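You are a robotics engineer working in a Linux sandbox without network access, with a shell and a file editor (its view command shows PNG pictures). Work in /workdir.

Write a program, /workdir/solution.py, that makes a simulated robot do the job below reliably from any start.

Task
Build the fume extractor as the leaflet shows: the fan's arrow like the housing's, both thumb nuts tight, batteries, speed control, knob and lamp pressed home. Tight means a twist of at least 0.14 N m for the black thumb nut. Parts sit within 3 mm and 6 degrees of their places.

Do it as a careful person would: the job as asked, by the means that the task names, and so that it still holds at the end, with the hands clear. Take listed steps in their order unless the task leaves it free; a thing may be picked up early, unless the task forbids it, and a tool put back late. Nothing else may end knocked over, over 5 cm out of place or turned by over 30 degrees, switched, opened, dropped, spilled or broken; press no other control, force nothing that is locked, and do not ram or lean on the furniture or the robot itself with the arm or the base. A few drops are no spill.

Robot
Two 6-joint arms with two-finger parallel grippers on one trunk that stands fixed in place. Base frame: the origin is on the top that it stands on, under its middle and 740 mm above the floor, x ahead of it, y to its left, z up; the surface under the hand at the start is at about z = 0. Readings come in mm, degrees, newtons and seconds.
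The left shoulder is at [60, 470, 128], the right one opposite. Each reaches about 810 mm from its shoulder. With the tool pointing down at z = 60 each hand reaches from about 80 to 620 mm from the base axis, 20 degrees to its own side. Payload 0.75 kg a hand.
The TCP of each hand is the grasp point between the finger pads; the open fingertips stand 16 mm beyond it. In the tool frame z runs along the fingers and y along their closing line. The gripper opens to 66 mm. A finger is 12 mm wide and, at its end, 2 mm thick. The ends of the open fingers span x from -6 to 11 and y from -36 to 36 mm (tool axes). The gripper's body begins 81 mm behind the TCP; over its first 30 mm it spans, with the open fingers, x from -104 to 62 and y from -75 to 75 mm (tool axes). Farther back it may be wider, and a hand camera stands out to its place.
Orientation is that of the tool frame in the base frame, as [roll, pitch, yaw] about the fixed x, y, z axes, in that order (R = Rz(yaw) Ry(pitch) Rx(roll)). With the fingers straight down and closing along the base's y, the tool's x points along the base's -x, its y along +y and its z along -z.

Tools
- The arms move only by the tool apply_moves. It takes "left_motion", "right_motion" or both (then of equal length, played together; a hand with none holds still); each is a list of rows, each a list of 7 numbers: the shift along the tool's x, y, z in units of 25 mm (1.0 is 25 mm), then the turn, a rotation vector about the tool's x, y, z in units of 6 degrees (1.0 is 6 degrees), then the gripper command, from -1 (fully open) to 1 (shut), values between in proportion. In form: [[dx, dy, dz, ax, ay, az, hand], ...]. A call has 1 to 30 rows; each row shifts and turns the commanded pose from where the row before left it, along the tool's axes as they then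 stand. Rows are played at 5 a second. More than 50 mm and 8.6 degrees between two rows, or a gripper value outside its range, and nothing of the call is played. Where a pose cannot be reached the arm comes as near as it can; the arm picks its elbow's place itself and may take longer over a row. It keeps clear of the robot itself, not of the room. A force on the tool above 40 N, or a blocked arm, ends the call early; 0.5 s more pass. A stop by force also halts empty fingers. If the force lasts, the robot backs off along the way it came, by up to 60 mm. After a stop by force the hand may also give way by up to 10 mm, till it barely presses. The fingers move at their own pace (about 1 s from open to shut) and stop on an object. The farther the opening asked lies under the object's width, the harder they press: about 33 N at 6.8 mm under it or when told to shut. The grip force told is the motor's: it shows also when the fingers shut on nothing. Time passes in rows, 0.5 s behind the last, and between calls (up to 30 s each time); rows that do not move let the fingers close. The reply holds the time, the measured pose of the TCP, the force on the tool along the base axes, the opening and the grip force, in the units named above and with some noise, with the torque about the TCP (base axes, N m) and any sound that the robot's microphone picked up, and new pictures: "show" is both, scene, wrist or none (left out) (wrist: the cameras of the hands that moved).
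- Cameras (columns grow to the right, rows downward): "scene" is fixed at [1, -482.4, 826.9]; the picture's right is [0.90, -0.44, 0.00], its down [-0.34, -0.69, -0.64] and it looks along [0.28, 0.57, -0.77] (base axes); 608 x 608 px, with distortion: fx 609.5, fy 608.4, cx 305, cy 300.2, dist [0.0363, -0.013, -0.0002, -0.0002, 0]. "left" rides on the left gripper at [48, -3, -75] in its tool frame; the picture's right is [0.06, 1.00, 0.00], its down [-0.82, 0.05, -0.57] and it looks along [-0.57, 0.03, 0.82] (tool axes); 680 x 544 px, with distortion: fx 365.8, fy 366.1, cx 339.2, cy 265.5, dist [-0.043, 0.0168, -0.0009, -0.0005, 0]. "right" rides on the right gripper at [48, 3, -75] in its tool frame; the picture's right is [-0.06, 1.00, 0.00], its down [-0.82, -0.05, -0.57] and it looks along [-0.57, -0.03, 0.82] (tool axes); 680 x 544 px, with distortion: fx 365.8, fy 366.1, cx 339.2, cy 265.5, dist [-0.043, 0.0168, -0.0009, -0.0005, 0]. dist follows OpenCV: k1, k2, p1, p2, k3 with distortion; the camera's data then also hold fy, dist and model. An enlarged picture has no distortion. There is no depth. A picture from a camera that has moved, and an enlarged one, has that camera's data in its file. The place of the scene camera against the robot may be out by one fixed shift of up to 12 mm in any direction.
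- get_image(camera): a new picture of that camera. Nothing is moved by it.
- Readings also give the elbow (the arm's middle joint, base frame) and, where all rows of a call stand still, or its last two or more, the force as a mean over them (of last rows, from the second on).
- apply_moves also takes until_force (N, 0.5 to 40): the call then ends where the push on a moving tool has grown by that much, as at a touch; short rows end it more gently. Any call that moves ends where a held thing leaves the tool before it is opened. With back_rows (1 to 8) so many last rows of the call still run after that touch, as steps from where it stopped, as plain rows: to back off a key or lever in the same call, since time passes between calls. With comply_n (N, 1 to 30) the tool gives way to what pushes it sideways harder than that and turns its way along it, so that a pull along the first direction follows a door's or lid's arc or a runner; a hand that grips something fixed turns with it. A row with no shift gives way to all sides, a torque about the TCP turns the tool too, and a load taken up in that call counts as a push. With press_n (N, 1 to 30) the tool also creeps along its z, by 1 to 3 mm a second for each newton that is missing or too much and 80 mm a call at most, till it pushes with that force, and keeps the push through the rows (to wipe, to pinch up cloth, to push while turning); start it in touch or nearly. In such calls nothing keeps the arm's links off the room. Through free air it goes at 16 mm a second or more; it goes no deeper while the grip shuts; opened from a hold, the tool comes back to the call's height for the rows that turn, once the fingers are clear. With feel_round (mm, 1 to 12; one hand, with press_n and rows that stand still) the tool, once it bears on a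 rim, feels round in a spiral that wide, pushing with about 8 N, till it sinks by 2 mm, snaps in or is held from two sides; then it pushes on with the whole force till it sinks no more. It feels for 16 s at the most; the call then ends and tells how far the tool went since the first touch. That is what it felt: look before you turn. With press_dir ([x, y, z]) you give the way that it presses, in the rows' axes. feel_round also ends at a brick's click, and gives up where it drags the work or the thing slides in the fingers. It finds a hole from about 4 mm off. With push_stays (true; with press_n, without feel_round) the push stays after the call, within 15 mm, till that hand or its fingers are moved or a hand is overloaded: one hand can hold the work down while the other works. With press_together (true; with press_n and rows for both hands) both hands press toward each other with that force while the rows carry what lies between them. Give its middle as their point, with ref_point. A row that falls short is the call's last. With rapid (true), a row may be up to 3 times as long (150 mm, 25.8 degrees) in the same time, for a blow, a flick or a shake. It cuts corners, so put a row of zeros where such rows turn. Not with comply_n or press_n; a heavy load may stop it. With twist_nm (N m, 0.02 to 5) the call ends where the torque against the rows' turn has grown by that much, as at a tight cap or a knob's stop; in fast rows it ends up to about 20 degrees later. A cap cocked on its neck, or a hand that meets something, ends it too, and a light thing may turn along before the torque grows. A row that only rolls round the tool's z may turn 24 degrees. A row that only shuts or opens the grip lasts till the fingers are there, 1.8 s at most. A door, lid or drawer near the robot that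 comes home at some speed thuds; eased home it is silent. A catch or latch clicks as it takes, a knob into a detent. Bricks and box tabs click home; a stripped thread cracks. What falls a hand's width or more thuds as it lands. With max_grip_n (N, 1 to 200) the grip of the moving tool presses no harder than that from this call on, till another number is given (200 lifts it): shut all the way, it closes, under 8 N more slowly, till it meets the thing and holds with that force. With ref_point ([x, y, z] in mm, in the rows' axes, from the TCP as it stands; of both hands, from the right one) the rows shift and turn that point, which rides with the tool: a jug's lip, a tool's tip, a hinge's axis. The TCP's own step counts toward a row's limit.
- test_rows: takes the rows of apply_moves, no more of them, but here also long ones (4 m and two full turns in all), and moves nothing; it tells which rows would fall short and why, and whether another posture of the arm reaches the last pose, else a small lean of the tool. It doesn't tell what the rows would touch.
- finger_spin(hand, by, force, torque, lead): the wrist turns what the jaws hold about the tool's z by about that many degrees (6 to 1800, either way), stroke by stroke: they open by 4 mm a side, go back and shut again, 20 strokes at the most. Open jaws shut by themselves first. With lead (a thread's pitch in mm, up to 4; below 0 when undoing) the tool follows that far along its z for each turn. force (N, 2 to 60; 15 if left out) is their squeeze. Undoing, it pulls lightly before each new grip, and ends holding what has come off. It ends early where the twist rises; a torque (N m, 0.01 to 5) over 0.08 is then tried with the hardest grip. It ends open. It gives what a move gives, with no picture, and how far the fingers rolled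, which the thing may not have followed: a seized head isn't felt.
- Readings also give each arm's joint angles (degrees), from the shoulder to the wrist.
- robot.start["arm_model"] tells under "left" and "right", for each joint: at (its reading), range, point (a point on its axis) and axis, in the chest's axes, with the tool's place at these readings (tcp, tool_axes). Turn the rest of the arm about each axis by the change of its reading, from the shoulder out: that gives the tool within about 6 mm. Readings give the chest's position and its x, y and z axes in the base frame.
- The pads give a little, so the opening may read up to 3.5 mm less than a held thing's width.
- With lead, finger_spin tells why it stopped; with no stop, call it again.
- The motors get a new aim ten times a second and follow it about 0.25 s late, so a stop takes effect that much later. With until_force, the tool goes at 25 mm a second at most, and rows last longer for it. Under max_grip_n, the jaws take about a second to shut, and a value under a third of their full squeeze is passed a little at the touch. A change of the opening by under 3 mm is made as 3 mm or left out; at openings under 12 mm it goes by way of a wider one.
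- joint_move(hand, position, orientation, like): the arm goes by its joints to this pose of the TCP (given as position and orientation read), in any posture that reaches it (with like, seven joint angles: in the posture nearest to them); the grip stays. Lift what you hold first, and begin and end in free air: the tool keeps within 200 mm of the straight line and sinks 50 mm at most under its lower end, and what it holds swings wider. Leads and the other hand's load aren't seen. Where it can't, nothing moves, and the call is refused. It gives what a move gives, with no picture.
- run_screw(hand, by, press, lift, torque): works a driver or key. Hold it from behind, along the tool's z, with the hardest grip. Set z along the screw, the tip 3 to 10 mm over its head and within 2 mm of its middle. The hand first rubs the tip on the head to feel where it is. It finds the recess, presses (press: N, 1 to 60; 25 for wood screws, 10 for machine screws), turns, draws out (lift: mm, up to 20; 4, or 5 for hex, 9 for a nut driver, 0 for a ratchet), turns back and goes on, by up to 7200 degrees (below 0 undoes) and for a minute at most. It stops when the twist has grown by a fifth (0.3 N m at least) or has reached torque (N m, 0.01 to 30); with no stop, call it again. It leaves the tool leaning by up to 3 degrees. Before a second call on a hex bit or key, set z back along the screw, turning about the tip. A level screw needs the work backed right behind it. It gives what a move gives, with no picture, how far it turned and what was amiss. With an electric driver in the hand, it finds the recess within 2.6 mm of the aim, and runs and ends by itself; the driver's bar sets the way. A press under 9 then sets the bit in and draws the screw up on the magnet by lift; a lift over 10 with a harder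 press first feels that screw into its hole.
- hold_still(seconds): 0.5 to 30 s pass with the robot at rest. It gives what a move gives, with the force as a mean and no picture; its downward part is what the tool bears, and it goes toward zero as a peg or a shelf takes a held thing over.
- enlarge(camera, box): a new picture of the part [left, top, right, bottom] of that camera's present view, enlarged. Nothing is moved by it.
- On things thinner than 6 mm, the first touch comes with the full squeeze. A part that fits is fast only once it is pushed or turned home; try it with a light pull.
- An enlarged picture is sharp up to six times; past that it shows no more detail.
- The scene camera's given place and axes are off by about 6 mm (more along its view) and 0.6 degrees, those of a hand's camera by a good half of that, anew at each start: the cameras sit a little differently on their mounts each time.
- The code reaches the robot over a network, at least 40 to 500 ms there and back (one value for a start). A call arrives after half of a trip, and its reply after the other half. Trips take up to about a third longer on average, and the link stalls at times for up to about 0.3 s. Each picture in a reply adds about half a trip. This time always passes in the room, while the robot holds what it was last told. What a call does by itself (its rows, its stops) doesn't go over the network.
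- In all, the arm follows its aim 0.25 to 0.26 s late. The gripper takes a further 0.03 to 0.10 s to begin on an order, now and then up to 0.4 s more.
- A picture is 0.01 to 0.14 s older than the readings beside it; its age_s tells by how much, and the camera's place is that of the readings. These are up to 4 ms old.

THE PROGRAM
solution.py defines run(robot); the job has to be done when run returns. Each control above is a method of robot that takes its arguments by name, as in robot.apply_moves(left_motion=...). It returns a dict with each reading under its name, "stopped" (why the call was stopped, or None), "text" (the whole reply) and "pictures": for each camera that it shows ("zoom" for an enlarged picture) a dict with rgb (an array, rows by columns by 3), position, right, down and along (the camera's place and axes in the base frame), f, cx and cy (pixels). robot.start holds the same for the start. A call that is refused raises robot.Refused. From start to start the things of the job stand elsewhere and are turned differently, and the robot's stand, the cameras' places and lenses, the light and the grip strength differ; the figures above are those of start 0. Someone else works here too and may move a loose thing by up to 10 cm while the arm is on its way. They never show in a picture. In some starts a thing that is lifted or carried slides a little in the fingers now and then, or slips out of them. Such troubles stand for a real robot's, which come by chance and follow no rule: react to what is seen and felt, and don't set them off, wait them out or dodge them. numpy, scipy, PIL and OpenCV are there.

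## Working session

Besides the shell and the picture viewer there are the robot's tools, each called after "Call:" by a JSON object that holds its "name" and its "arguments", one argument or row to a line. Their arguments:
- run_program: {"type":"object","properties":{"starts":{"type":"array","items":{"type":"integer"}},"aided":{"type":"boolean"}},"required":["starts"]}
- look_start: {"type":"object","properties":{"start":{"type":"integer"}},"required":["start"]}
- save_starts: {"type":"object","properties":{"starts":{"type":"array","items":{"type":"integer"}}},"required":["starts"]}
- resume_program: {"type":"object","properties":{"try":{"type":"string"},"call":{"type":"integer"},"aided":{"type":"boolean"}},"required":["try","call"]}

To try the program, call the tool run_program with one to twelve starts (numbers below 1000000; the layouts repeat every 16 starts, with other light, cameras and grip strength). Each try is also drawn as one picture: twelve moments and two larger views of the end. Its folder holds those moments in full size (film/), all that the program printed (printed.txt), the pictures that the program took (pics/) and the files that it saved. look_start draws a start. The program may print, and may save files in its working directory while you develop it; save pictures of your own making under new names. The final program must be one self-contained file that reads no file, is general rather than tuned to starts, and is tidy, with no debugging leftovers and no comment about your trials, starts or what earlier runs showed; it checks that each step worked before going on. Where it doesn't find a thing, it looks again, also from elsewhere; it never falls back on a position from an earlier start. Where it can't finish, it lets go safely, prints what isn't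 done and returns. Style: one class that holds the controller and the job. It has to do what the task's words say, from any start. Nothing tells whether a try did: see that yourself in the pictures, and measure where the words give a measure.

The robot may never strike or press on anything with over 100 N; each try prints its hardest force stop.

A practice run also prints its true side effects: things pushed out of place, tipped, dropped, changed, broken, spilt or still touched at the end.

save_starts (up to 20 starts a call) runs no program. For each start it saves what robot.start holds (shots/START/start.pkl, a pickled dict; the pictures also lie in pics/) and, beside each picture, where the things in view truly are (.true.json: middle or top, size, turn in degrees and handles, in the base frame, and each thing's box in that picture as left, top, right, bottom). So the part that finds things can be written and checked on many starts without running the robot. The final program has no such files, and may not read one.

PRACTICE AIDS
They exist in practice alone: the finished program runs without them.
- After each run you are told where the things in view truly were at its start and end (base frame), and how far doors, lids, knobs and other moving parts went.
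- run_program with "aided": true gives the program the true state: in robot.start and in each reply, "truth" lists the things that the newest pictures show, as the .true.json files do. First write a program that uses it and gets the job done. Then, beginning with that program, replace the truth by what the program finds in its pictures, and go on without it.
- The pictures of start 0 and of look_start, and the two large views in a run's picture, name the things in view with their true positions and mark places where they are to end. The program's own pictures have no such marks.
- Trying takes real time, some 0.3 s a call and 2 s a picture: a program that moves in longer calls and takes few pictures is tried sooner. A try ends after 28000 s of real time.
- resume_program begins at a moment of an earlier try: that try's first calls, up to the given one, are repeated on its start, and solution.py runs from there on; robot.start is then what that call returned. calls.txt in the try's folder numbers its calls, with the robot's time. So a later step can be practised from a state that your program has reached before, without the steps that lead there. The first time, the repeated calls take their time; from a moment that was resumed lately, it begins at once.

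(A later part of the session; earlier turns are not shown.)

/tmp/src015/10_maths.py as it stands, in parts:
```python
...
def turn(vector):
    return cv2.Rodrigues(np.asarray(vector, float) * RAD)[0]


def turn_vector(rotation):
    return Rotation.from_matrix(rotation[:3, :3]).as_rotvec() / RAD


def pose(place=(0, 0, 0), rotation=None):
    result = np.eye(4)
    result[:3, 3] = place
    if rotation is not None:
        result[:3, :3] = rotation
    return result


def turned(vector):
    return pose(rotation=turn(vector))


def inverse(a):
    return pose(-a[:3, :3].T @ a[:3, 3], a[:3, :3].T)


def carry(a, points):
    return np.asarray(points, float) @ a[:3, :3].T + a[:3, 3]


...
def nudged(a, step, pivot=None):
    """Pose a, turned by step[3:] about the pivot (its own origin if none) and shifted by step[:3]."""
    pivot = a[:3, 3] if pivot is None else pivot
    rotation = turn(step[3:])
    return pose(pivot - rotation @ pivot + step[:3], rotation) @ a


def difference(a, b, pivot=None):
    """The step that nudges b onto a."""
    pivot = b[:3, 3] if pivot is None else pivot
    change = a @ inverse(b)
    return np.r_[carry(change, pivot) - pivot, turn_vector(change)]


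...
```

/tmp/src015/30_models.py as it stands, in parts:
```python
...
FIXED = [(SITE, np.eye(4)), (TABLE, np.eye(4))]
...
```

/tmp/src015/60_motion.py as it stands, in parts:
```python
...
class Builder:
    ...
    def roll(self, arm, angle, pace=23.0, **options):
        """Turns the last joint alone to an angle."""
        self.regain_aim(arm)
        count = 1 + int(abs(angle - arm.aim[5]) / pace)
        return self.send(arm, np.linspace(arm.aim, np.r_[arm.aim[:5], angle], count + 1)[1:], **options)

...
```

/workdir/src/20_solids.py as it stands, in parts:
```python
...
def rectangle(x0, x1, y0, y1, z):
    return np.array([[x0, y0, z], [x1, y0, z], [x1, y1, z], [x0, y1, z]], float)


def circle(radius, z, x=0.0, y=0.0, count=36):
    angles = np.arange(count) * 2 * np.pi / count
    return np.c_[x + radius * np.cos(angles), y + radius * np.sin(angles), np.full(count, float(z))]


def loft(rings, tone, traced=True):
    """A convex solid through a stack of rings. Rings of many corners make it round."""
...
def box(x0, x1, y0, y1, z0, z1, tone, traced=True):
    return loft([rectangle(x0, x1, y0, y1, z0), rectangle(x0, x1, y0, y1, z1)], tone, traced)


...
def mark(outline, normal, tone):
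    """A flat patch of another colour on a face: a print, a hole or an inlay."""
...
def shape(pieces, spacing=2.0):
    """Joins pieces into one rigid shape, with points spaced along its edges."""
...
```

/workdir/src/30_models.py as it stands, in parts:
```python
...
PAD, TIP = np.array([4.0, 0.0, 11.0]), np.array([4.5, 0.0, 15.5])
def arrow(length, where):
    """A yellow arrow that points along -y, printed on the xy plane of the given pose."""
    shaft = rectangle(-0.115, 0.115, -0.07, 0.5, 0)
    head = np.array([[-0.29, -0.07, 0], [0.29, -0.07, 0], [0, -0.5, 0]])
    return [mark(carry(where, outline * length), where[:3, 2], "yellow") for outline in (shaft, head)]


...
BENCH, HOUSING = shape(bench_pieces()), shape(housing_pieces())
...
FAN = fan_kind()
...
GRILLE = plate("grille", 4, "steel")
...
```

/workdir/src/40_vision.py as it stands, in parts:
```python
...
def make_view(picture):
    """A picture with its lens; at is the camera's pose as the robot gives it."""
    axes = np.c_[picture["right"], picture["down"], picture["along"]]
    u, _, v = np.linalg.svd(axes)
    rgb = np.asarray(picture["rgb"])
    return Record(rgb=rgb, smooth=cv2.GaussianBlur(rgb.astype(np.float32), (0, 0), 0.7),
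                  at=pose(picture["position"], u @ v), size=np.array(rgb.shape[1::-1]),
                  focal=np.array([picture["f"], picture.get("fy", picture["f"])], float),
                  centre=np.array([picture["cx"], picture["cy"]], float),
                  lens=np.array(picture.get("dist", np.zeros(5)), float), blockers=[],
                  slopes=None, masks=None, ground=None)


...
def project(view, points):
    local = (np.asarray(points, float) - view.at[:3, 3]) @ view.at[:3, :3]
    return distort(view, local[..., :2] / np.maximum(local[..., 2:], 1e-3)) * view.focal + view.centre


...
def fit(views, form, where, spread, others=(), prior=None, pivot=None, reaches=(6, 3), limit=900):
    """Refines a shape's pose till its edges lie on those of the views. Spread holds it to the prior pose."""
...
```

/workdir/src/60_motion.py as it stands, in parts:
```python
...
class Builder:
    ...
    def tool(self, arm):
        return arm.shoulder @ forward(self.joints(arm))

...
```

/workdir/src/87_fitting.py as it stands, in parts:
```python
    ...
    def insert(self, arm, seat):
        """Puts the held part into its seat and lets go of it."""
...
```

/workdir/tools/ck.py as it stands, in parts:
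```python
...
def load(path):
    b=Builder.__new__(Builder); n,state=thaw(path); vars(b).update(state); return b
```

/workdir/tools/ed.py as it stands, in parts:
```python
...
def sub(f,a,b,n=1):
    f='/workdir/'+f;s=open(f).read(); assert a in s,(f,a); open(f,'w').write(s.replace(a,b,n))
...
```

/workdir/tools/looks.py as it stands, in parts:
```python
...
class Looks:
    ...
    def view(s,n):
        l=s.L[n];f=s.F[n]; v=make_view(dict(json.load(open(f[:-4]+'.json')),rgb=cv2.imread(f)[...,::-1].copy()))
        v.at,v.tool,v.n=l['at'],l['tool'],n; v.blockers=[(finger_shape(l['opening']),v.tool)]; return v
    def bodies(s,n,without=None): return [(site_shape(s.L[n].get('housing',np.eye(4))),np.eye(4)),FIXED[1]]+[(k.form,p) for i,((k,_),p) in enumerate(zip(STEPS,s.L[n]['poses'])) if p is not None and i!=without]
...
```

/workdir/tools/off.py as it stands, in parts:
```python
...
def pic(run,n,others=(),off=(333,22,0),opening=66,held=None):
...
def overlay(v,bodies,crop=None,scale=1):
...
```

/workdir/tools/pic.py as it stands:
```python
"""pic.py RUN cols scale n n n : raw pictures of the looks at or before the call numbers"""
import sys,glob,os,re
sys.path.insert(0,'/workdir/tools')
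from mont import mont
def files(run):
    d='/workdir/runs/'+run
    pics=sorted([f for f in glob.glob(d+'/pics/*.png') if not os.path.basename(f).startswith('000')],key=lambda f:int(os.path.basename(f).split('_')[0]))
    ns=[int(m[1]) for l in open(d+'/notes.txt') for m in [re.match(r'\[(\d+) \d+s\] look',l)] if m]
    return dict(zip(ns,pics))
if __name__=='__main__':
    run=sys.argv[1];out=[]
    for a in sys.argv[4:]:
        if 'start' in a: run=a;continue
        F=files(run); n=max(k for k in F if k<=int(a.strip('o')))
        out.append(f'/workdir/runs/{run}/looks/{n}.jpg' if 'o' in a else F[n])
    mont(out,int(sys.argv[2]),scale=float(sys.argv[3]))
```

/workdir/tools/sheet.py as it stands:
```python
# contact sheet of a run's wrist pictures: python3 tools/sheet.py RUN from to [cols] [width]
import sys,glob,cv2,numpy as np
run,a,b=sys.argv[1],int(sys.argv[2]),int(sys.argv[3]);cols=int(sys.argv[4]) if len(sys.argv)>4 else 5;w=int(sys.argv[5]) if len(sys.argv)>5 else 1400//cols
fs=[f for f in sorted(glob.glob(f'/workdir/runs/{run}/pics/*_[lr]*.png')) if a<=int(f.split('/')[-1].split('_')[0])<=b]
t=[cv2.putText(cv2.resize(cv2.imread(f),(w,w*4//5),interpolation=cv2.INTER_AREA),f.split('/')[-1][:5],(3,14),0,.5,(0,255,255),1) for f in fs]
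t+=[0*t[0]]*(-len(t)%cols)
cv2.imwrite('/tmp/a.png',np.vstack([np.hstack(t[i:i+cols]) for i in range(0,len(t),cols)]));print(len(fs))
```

View /tmp/b.png

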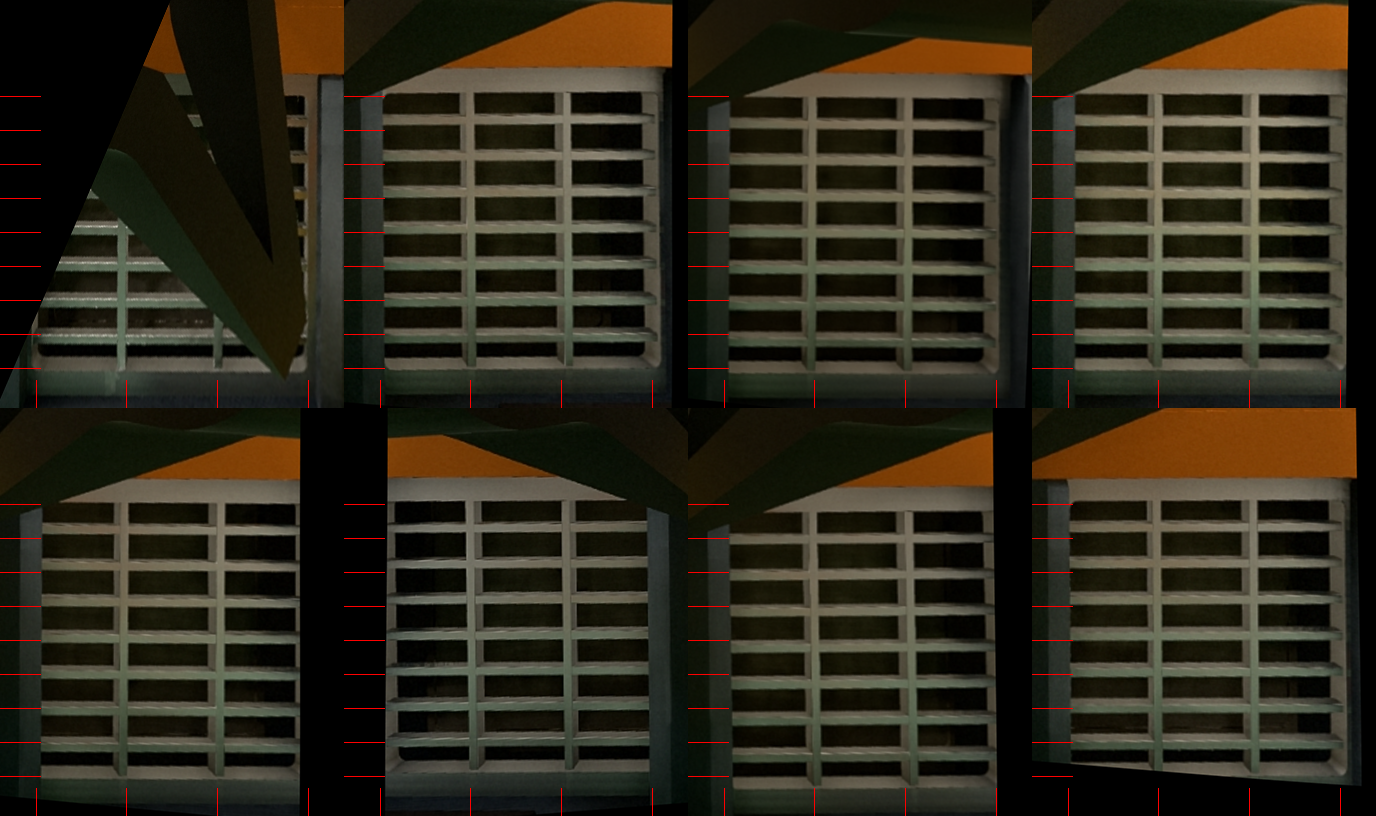

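```bash
cd /workdir && cat > /tmp/t.py <<'EOF'
exec(open('/workdir/tools/looks.py').read())
def grille(tz=1.,ty=1.,vx=12.,vw=1.,vy=1.5,pitch=9.,w=34.):
    t='steel'
    return shape([box(-11,11,-2,2,80,94,t),*[box(s*w,s*40,-2,2,0,80,t) for s in(-1,1)],*[box(-w,w,-2,2,40+s*w,40+s*40,t) for s in(-1,1)],
       *[box(-w,w,-ty,ty,40+k*pitch-tz,40+k*pitch+tz,t) for k in range(-3,4)],*[box(s*vx-vw,s*vx+vw,-vy,vy,40-w,40+w,t) for s in(-1,1)]],1.5)
data=[]
for run in ['020_start28','020_start29','020_start30','020_start31','020_start39','020_start40']:
    K=Looks(run)
    for n,L in K.L.items():
        if L['held'] and L['held'][0] in(4,5) and 'bring' in L['stack']: j=L['held'][0];data.append((K.view(n),L['tool']@L['held'][1],K.bodies(n,j)[1:2]))
for run,n,j in (('020_start39',641,5),('018_start27',496,5),('020_start28',791,5),('021_start35',723,4)):
    K=Looks(run);data.append((K.view(n),K.L[n]['poses'][j],K.bodies(n,j)))
form=grille();P=[]
for v,W,o in data:
    rs=[fit([v],form,nudged(W,np.r_[0,0,s,0,0,0]),[3,3,3,3,3,3],o,reaches=(6,4,3),limit=600) for s in(-3,0,3)]
    r=max(rs,key=lambda r:r.score);P.append(r.pose);old=fit([v],GRILLE.form,W,[3,3,3,3,3,3],o)
    print('%.2f %.0f old %.2f %.0f'%(r.score,r.count,old.score,old.count),difference(r.pose,W),[round(r.score,2) for r in rs])
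def sc(**k):
    f=grille(**k);return np.mean([fit([v],f,p,[1,1,1,1,1,1],o,reaches=(3,),limit=600).score for (v,W,o),p in zip(data,P)])
best=dict(tz=1.,ty=1.,vx=12.,vw=1.,vy=1.5,pitch=9.,w=34.)
for rep in range(2):
  for key,st in dict(tz=.15,ty=.2,vx=.15,vw=.15,vy=.25,pitch=.06,w=.15).items():
    vals=best[key]+st*np.arange(-2,3);s=[sc(**{**best,key:x}) for x in vals];best[key]=vals[np.argmax(s)];print(key,vals,np.round(s,3).tolist())
print(best)
EOF
python3 /tmp/t.py
```

```text
0.82 366 old 0.87 155 [ 0.19  0.29  1.27 -0.04 -0.16 -0.11] [np.float64(0.64), np.float64(0.82), np.float64(0.82)]
0.68 537 old 0.59 178 [ 0.   -0.05  1.44 -0.28  0.05  0.15] [np.float64(0.61), np.float64(0.68), np.float64(0.55)]
0.70 307 old 0.80 141 [ 0.21 -0.81  0.8  -0.17 -0.21  0.03] [np.float64(0.54), np.float64(0.7), np.float64(0.7)]
0.82 527 old 0.86 165 [ 0.76 -0.64  1.32 -0.22 -0.5  -0.4 ] [np.float64(0.57), np.float64(0.52), np.float64(0.82)]
0.74 310 old 0.81 149 [ 0.59 -0.32  0.73 -0.23 -0.2  -0.24] [np.float64(0.71), np.float64(0.74), np.float64(0.74)]
0.82 531 old 0.87 169 [-0.15 -0.46  0.22  0.09  0.32  0.09] [np.float64(0.59), np.float64(0.82), np.float64(0.82)]
0.74 466 old 0.66 144 [-0.39  0.76  1.09  2.33  0.22  0.2 ] [np.float64(0.51), np.float64(0.6), np.float64(0.74)]
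0.75 571 old 0.69 124 [ 0.    0.7   0.49  2.51 -0.01 -0.07] [np.float64(0.58), np.float64(0.52), np.float64(0.75)]
0.80 363 old 0.87 153 [-1.    0.04 -0.81 -0.08  0.65  0.13] [np.float64(0.8), np.float64(0.8), np.float64(0.67)]
0.85 539 old 0.90 175 [ 0.08  0.45  0.22  0.15 -0.02  0.08] [np.float64(0.61), np.float64(0.85), np.float64(0.58)]
0.74 319 old 0.80 149 [ 0.07  0.36  0.59 -0.34  0.06 -0.28] [np.float64(0.74), np.float64(0.74), np.float64(0.53)]
0.82 523 old 0.90 161 [ 0.23  1.42  0.07  1.63  0.03 -0.12] [np.float64(0.58), np.float64(0.82), np.float64(0.59)]
0.85 512 old 0.74 42 [ 0.28  0.83  1.24  0.1  -0.42 -0.03] [np.float64(0.44), np.float64(0.85), np.float64(0.48)]
0.83 504 old 0.98 13 [-0.86  0.5  -0.09  0.18  0.39 -0.26] [np.float64(0.46), np.float64(0.83), np.float64(0.42)]
0.82 491 old 0.43 55 [-0.29  0.64  0.79  0.14  0.19 -0.28] [np.float64(0.41), np.float64(0.82), np.float64(0.42)]
0.88 490 old 0.97 8 [-0.7  -1.13  1.05 -0.77  0.24  0.01] [np.float64(0.3), np.float64(0.86), np.float64(0.88)]
tz [0.7  0.85 1.   1.15 1.3 ] [0.699, 0.75, 0.795, 0.814, 0.802]
ty [0.6 0.8 1.  1.2 1.4] [0.672, 0.763, 0.814, 0.808, 0.755]
vx [11.7  11.85 12.   12.15 12.3 ] [0.799, 0.81, 0.814, 0.81, 0.799]
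vw [0.7  0.85 1.   1.15 1.3 ] [0.8, 0.811, 0.814, 0.807, 0.796]
vy [1.   1.25 1.5  1.75 2.  ] [0.807, 0.814, 0.814, 0.806, 0.797]
pitch [8.88 8.94 9.   9.06 9.12] [0.788, 0.805, 0.814, 0.812, 0.801]
w [33.7  33.85 34.   34.15 34.3 ] [0.803, 0.811, 0.814, 0.811, 0.801]
tz [0.85 1.   1.15 1.3  1.45] [0.75, 0.795, 0.814, 0.802, 0.762]
ty [0.6 0.8 1.  1.2 1.4] [0.672, 0.763, 0.814, 0.808, 0.755]
vx [11.7  11.85 12.   12.15 12.3 ] [0.799, 0.81, 0.814, 0.81, 0.799]
vw [0.7  0.85 1.   1.15 1.3 ] [0.8, 0.811, 0.814, 0.807, 0.796]
vy [1.   1.25 1.5  1.75 2.  ] [0.807, 0.814, 0.814, 0.806, 0.797]
pitch [8.88 8.94 9.   9.06 9.12] [0.788, 0.805, 0.814, 0.812, 0.801]
w [33.7  33.85 34.   34.15 34.3 ] [0.803, 0.811, 0.814, 0.811, 0.801]
{'tz': np.float64(1.15), 'ty': np.float64(1.0), 'vx': np.float64(12.0), 'vw': np.float64(1.0), 'vy': np.float64(1.5), 'pitch': np.float64(9.0), 'w': np.float64(34.0)}
```

```bash
cd /workdir; cat runs/023_start71/printed.txt; python3 tools/sheet.py 023_start71 100 250 7;  cp /tmp/a.png /tmp/b.png; python3 tools/sheet.py 022_start58 70 230 7; python3 -c "
import cv2,numpy as np
cv2.imwrite('/tmp/a.png',np.vstack([cv2.imread('/tmp/b.png'),cv2.imread('/tmp/a.png')]))"
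```

```text
fan: the fan does not go into its seat
fan: the fan slipped out of the fingers
grille: the fingers missed the grille
grille: the grille has shifted
grille: the grille lies where it can't be grasped
grille: the grille jams on the way into its seat
grille: the grille has shifted
grille: the fingers do not get to the grille
grille: the grille lies where it can't be grasped
grille: the grille lies where it can't be grasped
Stopped: the grille could not be fitted. Not done: grille, lid, thumb nut, thumb nut, battery, battery, speed control, lamp, knob
25
30
```

View /tmp/a.png

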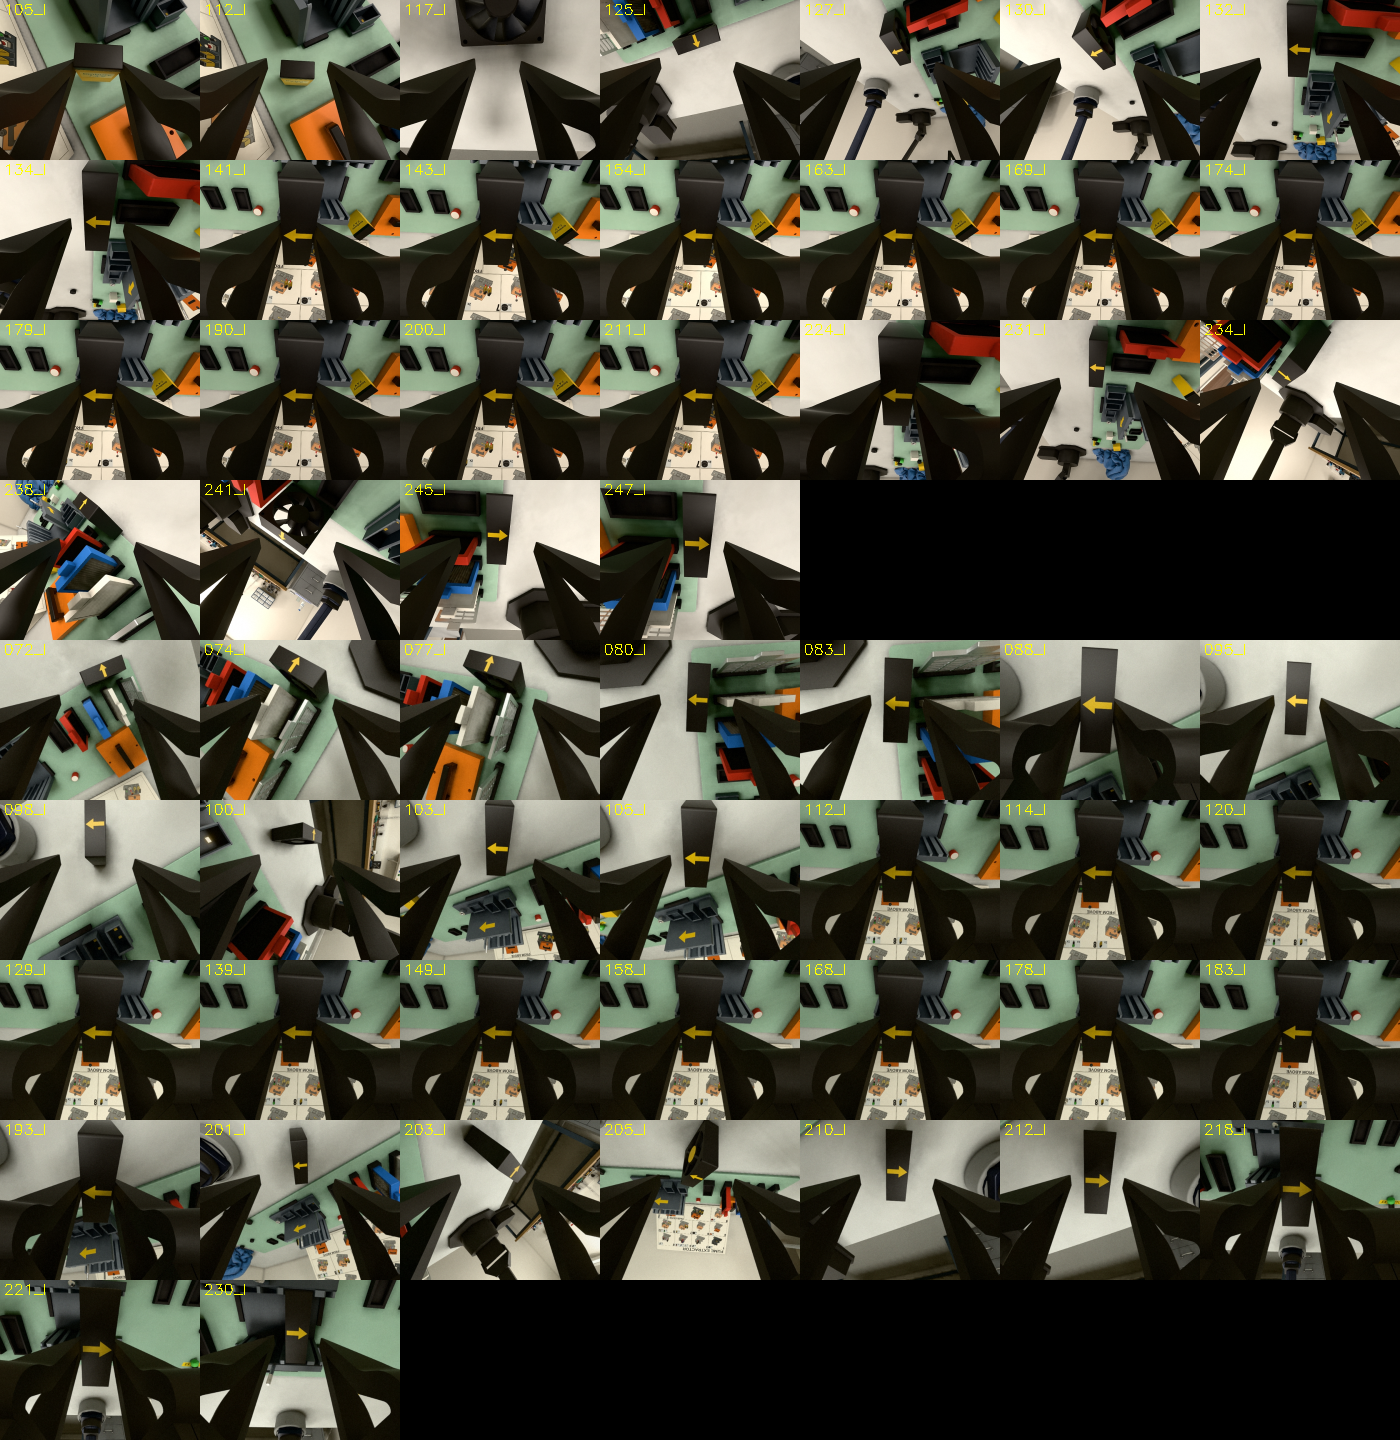

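```bash
cd /workdir && cat > /tmp/t.py <<'EOF'
exec(open('/workdir/tools/off.py').read())
ims=[]
for run,ns in (('023_start71',(141,143,154,174,200)),('022_start58',(112,114,120,149,178))):
  for n in ns:
    v=pic(run,n,(),opening=25)
    pad=carry(v.tool,PAD);res=[]
    for tw in (-6,0,6):
      for sl in (-3,0,3):
        st=pose(pad+Z*sl)@turned(Y*tw)@pose((0,0,-70))
        r=fit([v],FAN.form,st,[5,2,5,2,6,2],FIXED,pivot=pad,reaches=(14,8,5,3));res.append(r)
    res.sort(key=lambda r:-r.score*np.sqrt(r.count));r=res[0]
    fits=[fit([v],HOUSING,nudged(np.eye(4),y*np.r_[0,0,0,Z]),[.5,.5,.01,.01,.01,.5],[(BENCH,np.eye(4)),(FAN.form,r.pose)]) for y in(0,-1.2,1.2)];h=max(fits,key=lambda r:r.score)
    print(run,n,'%.2f %.0f'%(v.score,v.count),'tool',v.tool[:3,3],v.tool[:3,2],'| %.2f %.0f'%(r.score,r.count),r.pose[:3,3],turn_vector(r.pose),'sd',np.sqrt(np.diag(np.linalg.inv(r.information+1e-6*np.eye(6)))),'H %.2f'%h.score,difference(h.pose,np.eye(4))[[0,1,5]])
    if n in(143,200,114,178): ims.append(overlay(v,FIXED+[(FAN.form,r.pose)],None,2)[0:760,300:1000]);ims[-1]=(255*(ims[-1]/255)**.6).astype(np.uint8)
cv2.imwrite('/tmp/b.png',np.vstack([np.hstack(ims[:2]),np.hstack(ims[2:])]))
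EOF
python3 /tmp/t.py
```

```text
023_start71 141 0.73 240 tool [  2.41 -24.72 183.63] [ 0.12 -0.   -0.99] | 0.68 127 [ -0.6  -25.62 109.12] [ 1.21  0.31 -0.08] sd [0.11 0.22 0.13 0.82 0.19 0.09] H 0.82 [ 0.12 -0.05  0.17]
023_start71 143 0.72 225 tool [  2.64 -25.38 168.29] [ 0.11  0.   -0.99] | 0.65 129 [ -3.18 -28.65  94.99] [-0.3   1.97  0.5 ] sd [0.11 0.2  0.14 0.71 0.16 0.09] H 0.81 [-0.04  0.01 -0.02]
023_start71 154 0.73 212 tool [  3.74 -23.94 168.93] [ 0.15  0.01 -0.99] | 0.65 129 [ -0.71 -27.02  96.15] [-0.05  0.59  0.58] sd [0.12 0.18 0.12 0.6  0.15 0.09] H 0.79 [-0.   -0.01  0.02]
023_start71 174 0.72 209 tool [  2.55 -25.06 167.07] [ 0.16  0.02 -0.99] | 0.60 124 [  3.36 -25.86  92.39] [ 1.35 -2.67 -0.79] sd [0.17 0.24 0.2  0.9  0.26 0.12] H 0.80 [-0.03 -0.03  0.02]
023_start71 200 0.72 211 tool [  4.69 -26.26 166.71] [ 0.15  0.01 -0.99] | 0.59 128 [  5.44 -28.21  91.58] [ 0.4  -1.69 -0.36] sd [0.13 0.18 0.15 0.67 0.19 0.11] H 0.82 [-0.06  0.02 -0.06]
022_start58 112 0.73 234 tool [  4.5  -23.84 186.83] [ 0.13  0.01 -0.99] | 0.51 136 [  7.65 -26.75 110.56] [ 0.16 -4.8  -1.43] sd [0.12 0.22 0.17 1.01 0.16 0.15] H 0.82 [-0.02  0.01 -0.02]
022_start58 114 0.74 211 tool [  4.62 -24.27 172.6 ] [ 0.15  0.01 -0.99] | 0.52 124 [  3.96 -28.11  94.18] [-0.9  -1.16 -0.38] sd [0.22 0.16 0.3  0.71 0.34 0.14] H 0.82 [-0.03  0.   -0.01]
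022_start58 120 0.75 205 tool [  5.29 -23.44 170.81] [ 0.17  0.02 -0.98] | 0.51 127 [  6.88 -26.55  92.3 ] [-0.36 -2.82 -0.76] sd [0.21 0.16 0.27 0.7  0.31 0.14] H 0.76 [ 0.11 -0.13  0.18]
022_start58 149 0.74 213 tool [  4.72 -23.61 171.68] [ 0.17  0.02 -0.99] | 0.45 144 [ 10.04 -27.02  91.75] [-0.79 -5.86 -1.31] sd [0.11 0.13 0.15 0.81 0.15 0.15] H 0.73 [-0.06  0.07 -0.09]
022_start58 178 0.74 211 tool [  4.77 -25.28 170.83] [ 0.17  0.01 -0.98] | 0.47 133 [  7.81 -28.59  92.05] [-0.48 -3.75 -1.05] sd [0.21 0.16 0.26 0.74 0.31 0.14] H 0.81 [ 0.01 -0.02  0.04]
```

View /tmp/b.png

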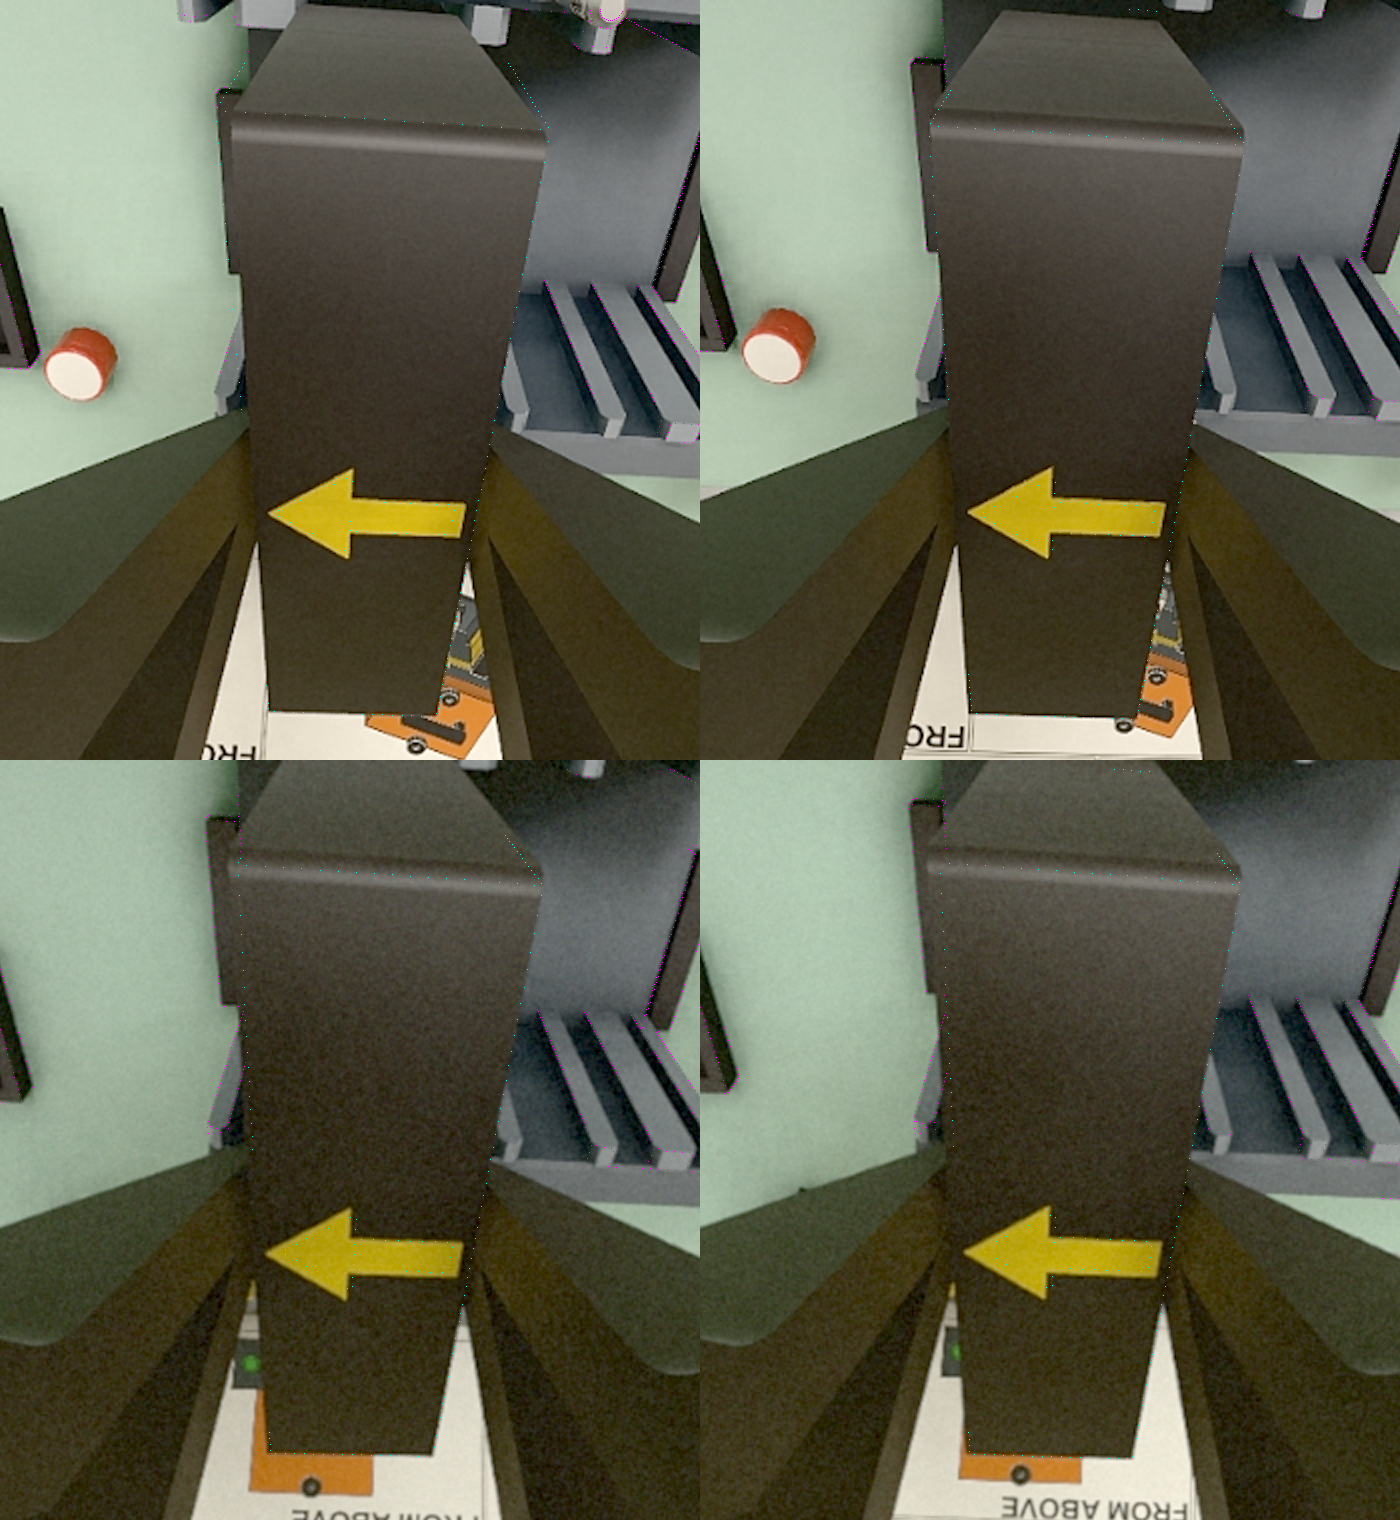

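```bash
cd /workdir && cat > /tmp/t.py <<'EOF'
exec(open('/workdir/tools/off.py').read())
def fan(r=3.,h=12.5,a=20.,half=40.):
    ring=np.array([turn(Y*90*k)@((half-r)*(X+Z)+r*turn(Y*ang)@Z) for k in range(4) for ang in np.linspace(0,90,6)])+40*Z
    ring=np.roll(ring,1,axis=0)
    body=loft([ring-h*Y,ring+h*Y],'black')
    return shape([body,*arrow(a,pose((0,0,40+half))),*FAN.form.pieces[3:]],1.5)
data=[]
for run,ns in (('023_start71',(141,143,154,174,200)),('022_start58',(112,114,120,149,178))):
  for n in ns: data.append((run,n,pic(run,n,(),opening=25)))
pickle.dump(data,open('/tmp/fan.pkl','wb'))
def best(v,form):
    pad=carry(v.tool,PAD);res=[]
    for tw in (-4,0,4):
      for sl in (-3,0,3):
        st=pose(pad+Z*sl)@turned(Y*tw)@pose((0,0,-70))
        res.append(fit([v],form,st,[5,2,5,2,6,2],FIXED,pivot=pad,reaches=(14,8,5,3)))
    return max(res,key=lambda r:r.score*np.sqrt(r.count))
for r_ in (1.5,2.5,3.5,5):
    f=fan(r_);rs=[best(v,f) for _,_,v in data];print(r_,np.mean([r.score for r in rs]))
    for (run,n,v),r in zip(data,rs): print('  ',n,'%.2f %.0f'%(r.score,r.count),r.pose[:3,3],turn_vector(r.pose),'foot in hand',carry(inverse(v.tool)@r.pose,(0,0,0)))
im=cv2.imread('/workdir/runs/023_start71/pics/117_left.png')[:220,150:550];cv2.imwrite('/tmp/b.png',cv2.resize((255*(im/255)**.5).astype(np.uint8),None,fx=3,fy=3,interpolation=cv2.INTER_CUBIC))
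EOF
python3 /tmp/t.py
```

```text
1.5 0.552880919290988
   141 0.67 120 [ -0.03 -28.15 109.19] [-0.65  0.04 -0.11] foot in hand [11.01 -3.36 73.66]
   143 0.64 116 [ -2.61 -28.9   95.47] [-0.42  1.08  0.32] foot in hand [13.56 -3.83 71.72]
   154 0.65 115 [ -0.43 -27.09  96.85] [ 0.02 -0.46  0.33] foot in hand [14.95 -3.79 70.6 ]
   174 0.65 115 [ -0.65 -27.43  95.08] [ 0.63 -1.36 -0.46] foot in hand [14.88 -3.67 70.45]
   200 0.63 115 [  2.85 -28.55  93.9 ] [ 0.53 -1.78 -0.33] foot in hand [12.9  -3.18 71.65]
   112 0.52 116 [  3.6  -28.18 108.62] [-1.24 -1.09 -0.63] foot in hand [10.93 -5.16 77.4 ]
   114 0.43 134 [  7.78 -28.17  92.95] [-1.16 -3.13 -0.88] foot in hand [ 8.57 -5.09 79.18]
   120 0.46 134 [ 11.07 -26.67  91.01] [-0.67 -4.88 -1.28] foot in hand [ 7.98 -4.94 79.52]
   149 0.43 133 [  9.86 -26.83  92.11] [-0.59 -4.59 -1.  ] foot in hand [ 8.07 -4.65 79.26]
   178 0.45 134 [ 12.38 -28.73  90.62] [-0.81 -5.92 -1.54] foot in hand [ 6.42 -4.2  80.27]
2.5 0.5699311724242017
   141 0.64 123 [  0.48 -28.13 109.46] [-0.6  -0.46 -0.21] foot in hand [10.48 -3.34 73.45]
   143 0.66 114 [ -2.2  -28.94  95.78] [-0.39  0.62  0.19] foot in hand [13.12 -3.87 71.46]
   154 0.68 114 [ -0.01 -27.31  97.14] [-0.1  -0.91  0.22] foot in hand [14.49 -4.02 70.38]
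   174 0.66 114 [ -0.14 -27.59  95.33] [ 0.56 -1.85 -0.57] foot in hand [14.34 -3.82 70.29]
   200 0.66 114 [  3.23 -28.79  94.21] [ 0.41 -2.21 -0.43] foot in hand [12.48 -3.41 71.4 ]
   112 0.62 111 [  1.53 -28.41 110.4 ] [-1.12 -0.62 -0.51] foot in hand [12.76 -5.38 75.36]
   114 0.46 133 [  7.88 -28.36  93.51] [-1.2  -3.51 -0.97] foot in hand [ 8.39 -5.27 78.64]
   120 0.44 134 [ 10.9  -26.93  91.69] [-0.75 -5.15 -1.34] foot in hand [ 8.02 -5.18 78.82]
   149 0.44 132 [  9.67 -27.06  92.8 ] [-0.65 -4.86 -1.08] foot in hand [ 8.14 -4.86 78.55]
   178 0.44 133 [ 13.82 -28.96  90.54] [-0.99 -6.81 -1.75] foot in hand [ 5.02 -4.42 80.6 ]
3.5 0.5802913314455549
   141 0.62 127 [  1.62 -25.64 109.78] [ 1.3  -1.48 -0.45] foot in hand [ 9.31 -0.85 73.27]
   143 0.69 112 [ -1.7  -29.08  96.05] [-0.45  0.12  0.09] foot in hand [12.6  -4.01 71.25]
   154 0.70 112 [  0.4  -27.55  97.43] [-0.22 -1.32  0.1 ] foot in hand [14.04 -4.25 70.15]
   174 0.68 112 [  0.23 -27.85  95.65] [ 0.42 -2.29 -0.67] foot in hand [13.91 -4.07 70.02]
   200 0.67 112 [  3.81 -29.01  94.44] [ 0.29 -2.73 -0.56] foot in hand [11.87 -3.62 71.26]
   112 0.64 110 [  2.15 -28.36 110.63] [-1.05 -1.21 -0.64] foot in hand [12.11 -5.33 75.21]
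   114 0.45 132 [  8.24 -28.56  93.92] [-1.28 -3.97 -1.09] foot in hand [ 7.97 -5.47 78.28]
   120 0.46 132 [ 10.76 -27.12  92.36] [-0.78 -5.45 -1.42] foot in hand [ 8.04 -5.36 78.13]
   149 0.44 131 [  9.5  -27.24  93.5 ] [-0.65 -5.14 -1.14] foot in hand [ 8.19 -5.03 77.82]
   178 0.46 127 [ 10.47 -29.21  92.76] [-0.83 -5.88 -1.54] foot in hand [ 7.93 -4.68 77.83]
5 0.5571501866494981
   141 0.66 126 [  2.14 -27.85 110.04] [-0.29 -1.98 -0.59] foot in hand [ 8.76 -3.06 73.07]
   143 0.65 109 [  0.53 -30.14  97.36] [-1.03 -2.13 -0.42] foot in hand [10.23 -5.07 70.2 ]
   154 0.70 94 [  1.63 -27.63  98.07] [-0.18 -2.54 -0.14] foot in hand [12.73 -4.33 69.7 ]
   174 0.57 126 [  6.02 -27.07  93.65] [ 0.66 -5.02 -1.32] foot in hand [ 8.55 -3.25 72.96]
   200 0.58 126 [  7.92 -28.77  93.23] [ 0.26 -4.79 -1.07] foot in hand [ 7.99 -3.36 73.08]
   112 0.49 128 [  7.5  -28.76 108.6 ] [-1.67 -3.75 -1.26] foot in hand [ 7.06 -5.75 77.91]
   114 0.47 127 [  7.17 -28.85  95.4 ] [-1.25 -4.07 -1.08] foot in hand [ 8.81 -5.74 76.66]
   120 0.49 126 [  8.52 -27.36  94.37] [-0.59 -5.11 -1.27] foot in hand [ 9.9  -5.56 75.76]
   149 0.50 126 [  7.82 -27.52  95.25] [-0.57 -5.01 -1.11] foot in hand [ 9.56 -5.28 75.82]
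   178 0.45 126 [ 11.5  -29.45  93.19] [-0.93 -6.79 -1.74] foot in hand [ 6.84 -4.9  77.58]
```

View /tmp/b.png

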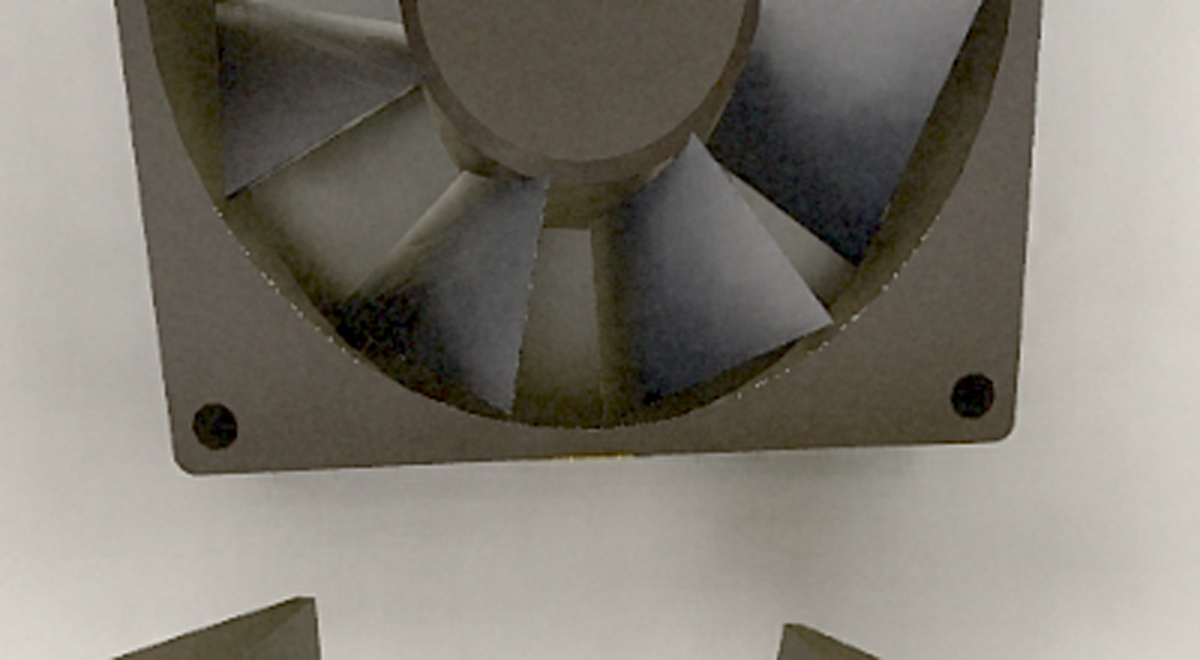

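```bash
cd /workdir && cat > /tmp/fanm.py <<'EOF'
def fan(r=2.,h=12.5,a=20.,half=40.,lift=0.,sw=.115,hw=.29,neck=-.07):
    ring=np.array([turn(Y*90*k)@((half-r)*(X+Z)+r*turn(Y*ang)@Z) for k in range(4) for ang in np.linspace(0,90,6)])+40*Z
    ring=np.roll(ring,1,axis=0)
    body=loft([ring-h*Y,ring+h*Y],'black')
    where=pose((0,0,40+half+lift))
    shaft = rectangle(-sw, sw, neck, 0.5, 0);head = np.array([[-hw, neck, 0], [hw, neck, 0], [0, -0.5, 0]])
    return shape([body,*[mark(carry(where, o * a), where[:3, 2], "yellow") for o in (shaft, head)],*FAN.form.pieces[3:]],1.5)
def show(v,r,scale=2,box=(0,760,300,1000)):
    im=cv2.resize((255*(v.rgb/255)**.55).astype(np.uint8),None,fx=scale,fy=scale,interpolation=cv2.INTER_CUBIC)[...,::-1].copy()
    m=r.matches[0];px=project(v,carry(r.pose,m.edges.local))
    for p,n,miss,w,w0 in zip(px,m.edges.normals,m.miss,m.weight,m.edges.weights):
        a=((p+.5)*scale-.5).round().astype(int);b=((p+n*miss*3+.5)*scale-.5).round().astype(int)
        cv2.line(im,a,b,(0,255,0) if w>.4*w0 else (0,0,255),1);cv2.circle(im,a,1,(0,255,0) if w>.4*w0 else (0,0,255),-1)
    return im[box[0]:box[1],box[2]:box[3]]
EOF
cat > /tmp/t.py <<'EOF'
exec(open('/workdir/tools/off.py').read());exec(open('/tmp/fanm.py').read())
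data=pickle.load(open('/tmp/fan.pkl','rb'));f=fan();ims=[]
for run,n,v in data:
    if n in (143,114):
        pad=carry(v.tool,PAD);res=[]
        for tw in (-4,0,4):
          for sl in (-3,0,3):
            for y in(-3,0):
              st=pose(pad+Z*sl+Y*y)@turned(Y*tw)@pose((0,0,-70))
              res.append(fit([v],f,st,[5,2,5,2,6,2],FIXED,pivot=pad,reaches=(14,8,5,3)))
        res.sort(key=lambda r:-r.score)
        for r in res[:8]: print(n,'%.2f %.0f'%(r.score,r.count),r.pose[:3,3],turn_vector(r.pose))
        ims.append(show(v,res[0]))
cv2.imwrite('/tmp/b.png',np.hstack(ims))
EOF
python3 /tmp/t.py
```

```text
143 0.65 115 [ -2.46 -29.06  95.67] [-0.5   0.87  0.24]
143 0.65 115 [ -2.4  -29.03  95.62] [-0.49  0.86  0.26]
143 0.65 115 [ -2.43 -28.9   95.65] [-0.39  0.85  0.24]
143 0.65 115 [ -2.45 -29.15  95.65] [-0.57  0.87  0.24]
143 0.65 115 [ -2.45 -29.15  95.65] [-0.57  0.87  0.24]
143 0.60 118 [  0.67 -28.9   93.78] [-0.7  -0.22  0.02]
143 0.60 119 [  0.65 -28.94  93.8 ] [-0.72 -0.22  0.02]
143 0.59 119 [  0.6  -29.1   93.83] [-0.84 -0.2   0.02]
114 0.64 113 [ -1.83 -28.62  98.65] [-0.52  0.26 -0.04]
114 0.60 110 [  2.64 -28.51  96.08] [-0.87 -1.37 -0.42]
114 0.60 110 [  2.64 -28.52  96.08] [-0.88 -1.36 -0.42]
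114 0.60 110 [  2.65 -28.51  96.08] [-0.87 -1.37 -0.42]
114 0.58 109 [  0.6  -28.64  97.25] [-0.79 -0.64 -0.29]
114 0.50 112 [  2.49 -29.28  96.99] [-1.31 -3.76 -1.02]
114 0.48 115 [ -3.72 -26.78  97.68] [0.67 2.13 0.33]
114 0.44 134 [  8.36 -28.23  92.94] [-1.2  -3.52 -0.96]
```

View /tmp/b.png

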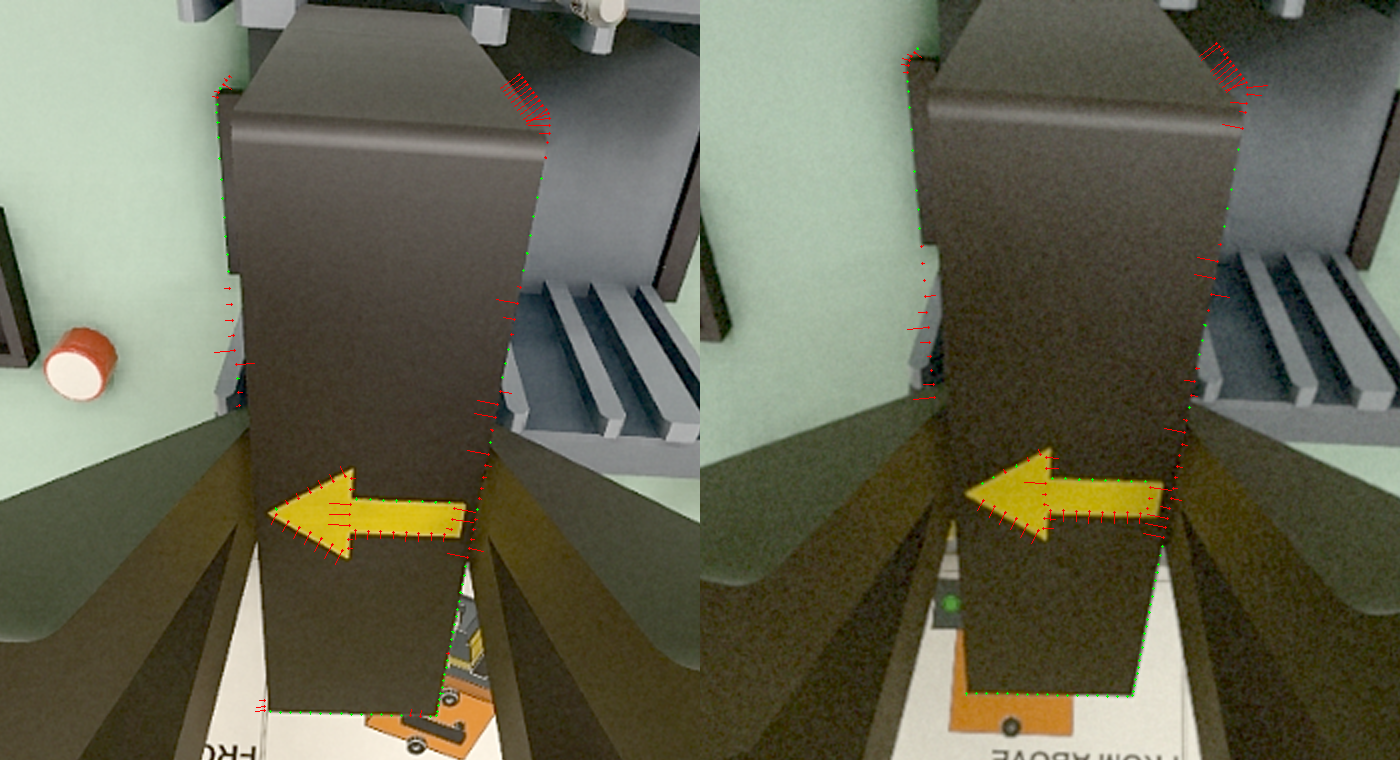

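```bash
cd /workdir; cp -r src keep/src022; cat tools/build.py tools/ed.py; python3 - <<'EOF'
import sys;sys.path.insert(0,'/workdir/tools')
from ed import sub,method
sub('40_vision.py' if False else '/workdir/src/40_vision.py','slopes=None, masks=None, ground=None)','slopes=None, masks=None, ground=None, backdrop=None)') if False else None
EOF
```

```text
import glob,sys
def source(last='99',extra=''):
    return ''.join(open(f).read() for f in sorted(glob.glob('/workdir/src/[0-9]*.py')) if f.split('/')[-1][:2]<=last)+extra
if __name__=='__main__':
    open('/workdir/solution.py','w').write(source('99',''.join(open(f).read() for f in sys.argv[1:])))
import re
def sub(f,a,b,n=1):
    f='/workdir/'+f;s=open(f).read(); assert a in s,(f,a); open(f,'w').write(s.replace(a,b,n))
def method(f,name,text):
    """replaces a whole method or function"""
    f='/workdir/'+f;s=open(f).read()
    m=re.search(r'^( *)(@staticmethod\n *)?def '+name+r'\(',s,re.M);assert m,(f,name)
    ind=m.group(1);rest=s[m.end():]
    e=re.search(r'\n\n+(?= {0,%d}\S)'%len(ind),rest)
    end=m.end()+(e.start() if e else len(rest.rstrip()))
    tail=s[end:]
    open(f,'w').write(s[:m.start()]+text.strip('\n')+tail if text.strip() else s[:m.start()]+tail.lstrip('\n'))
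```

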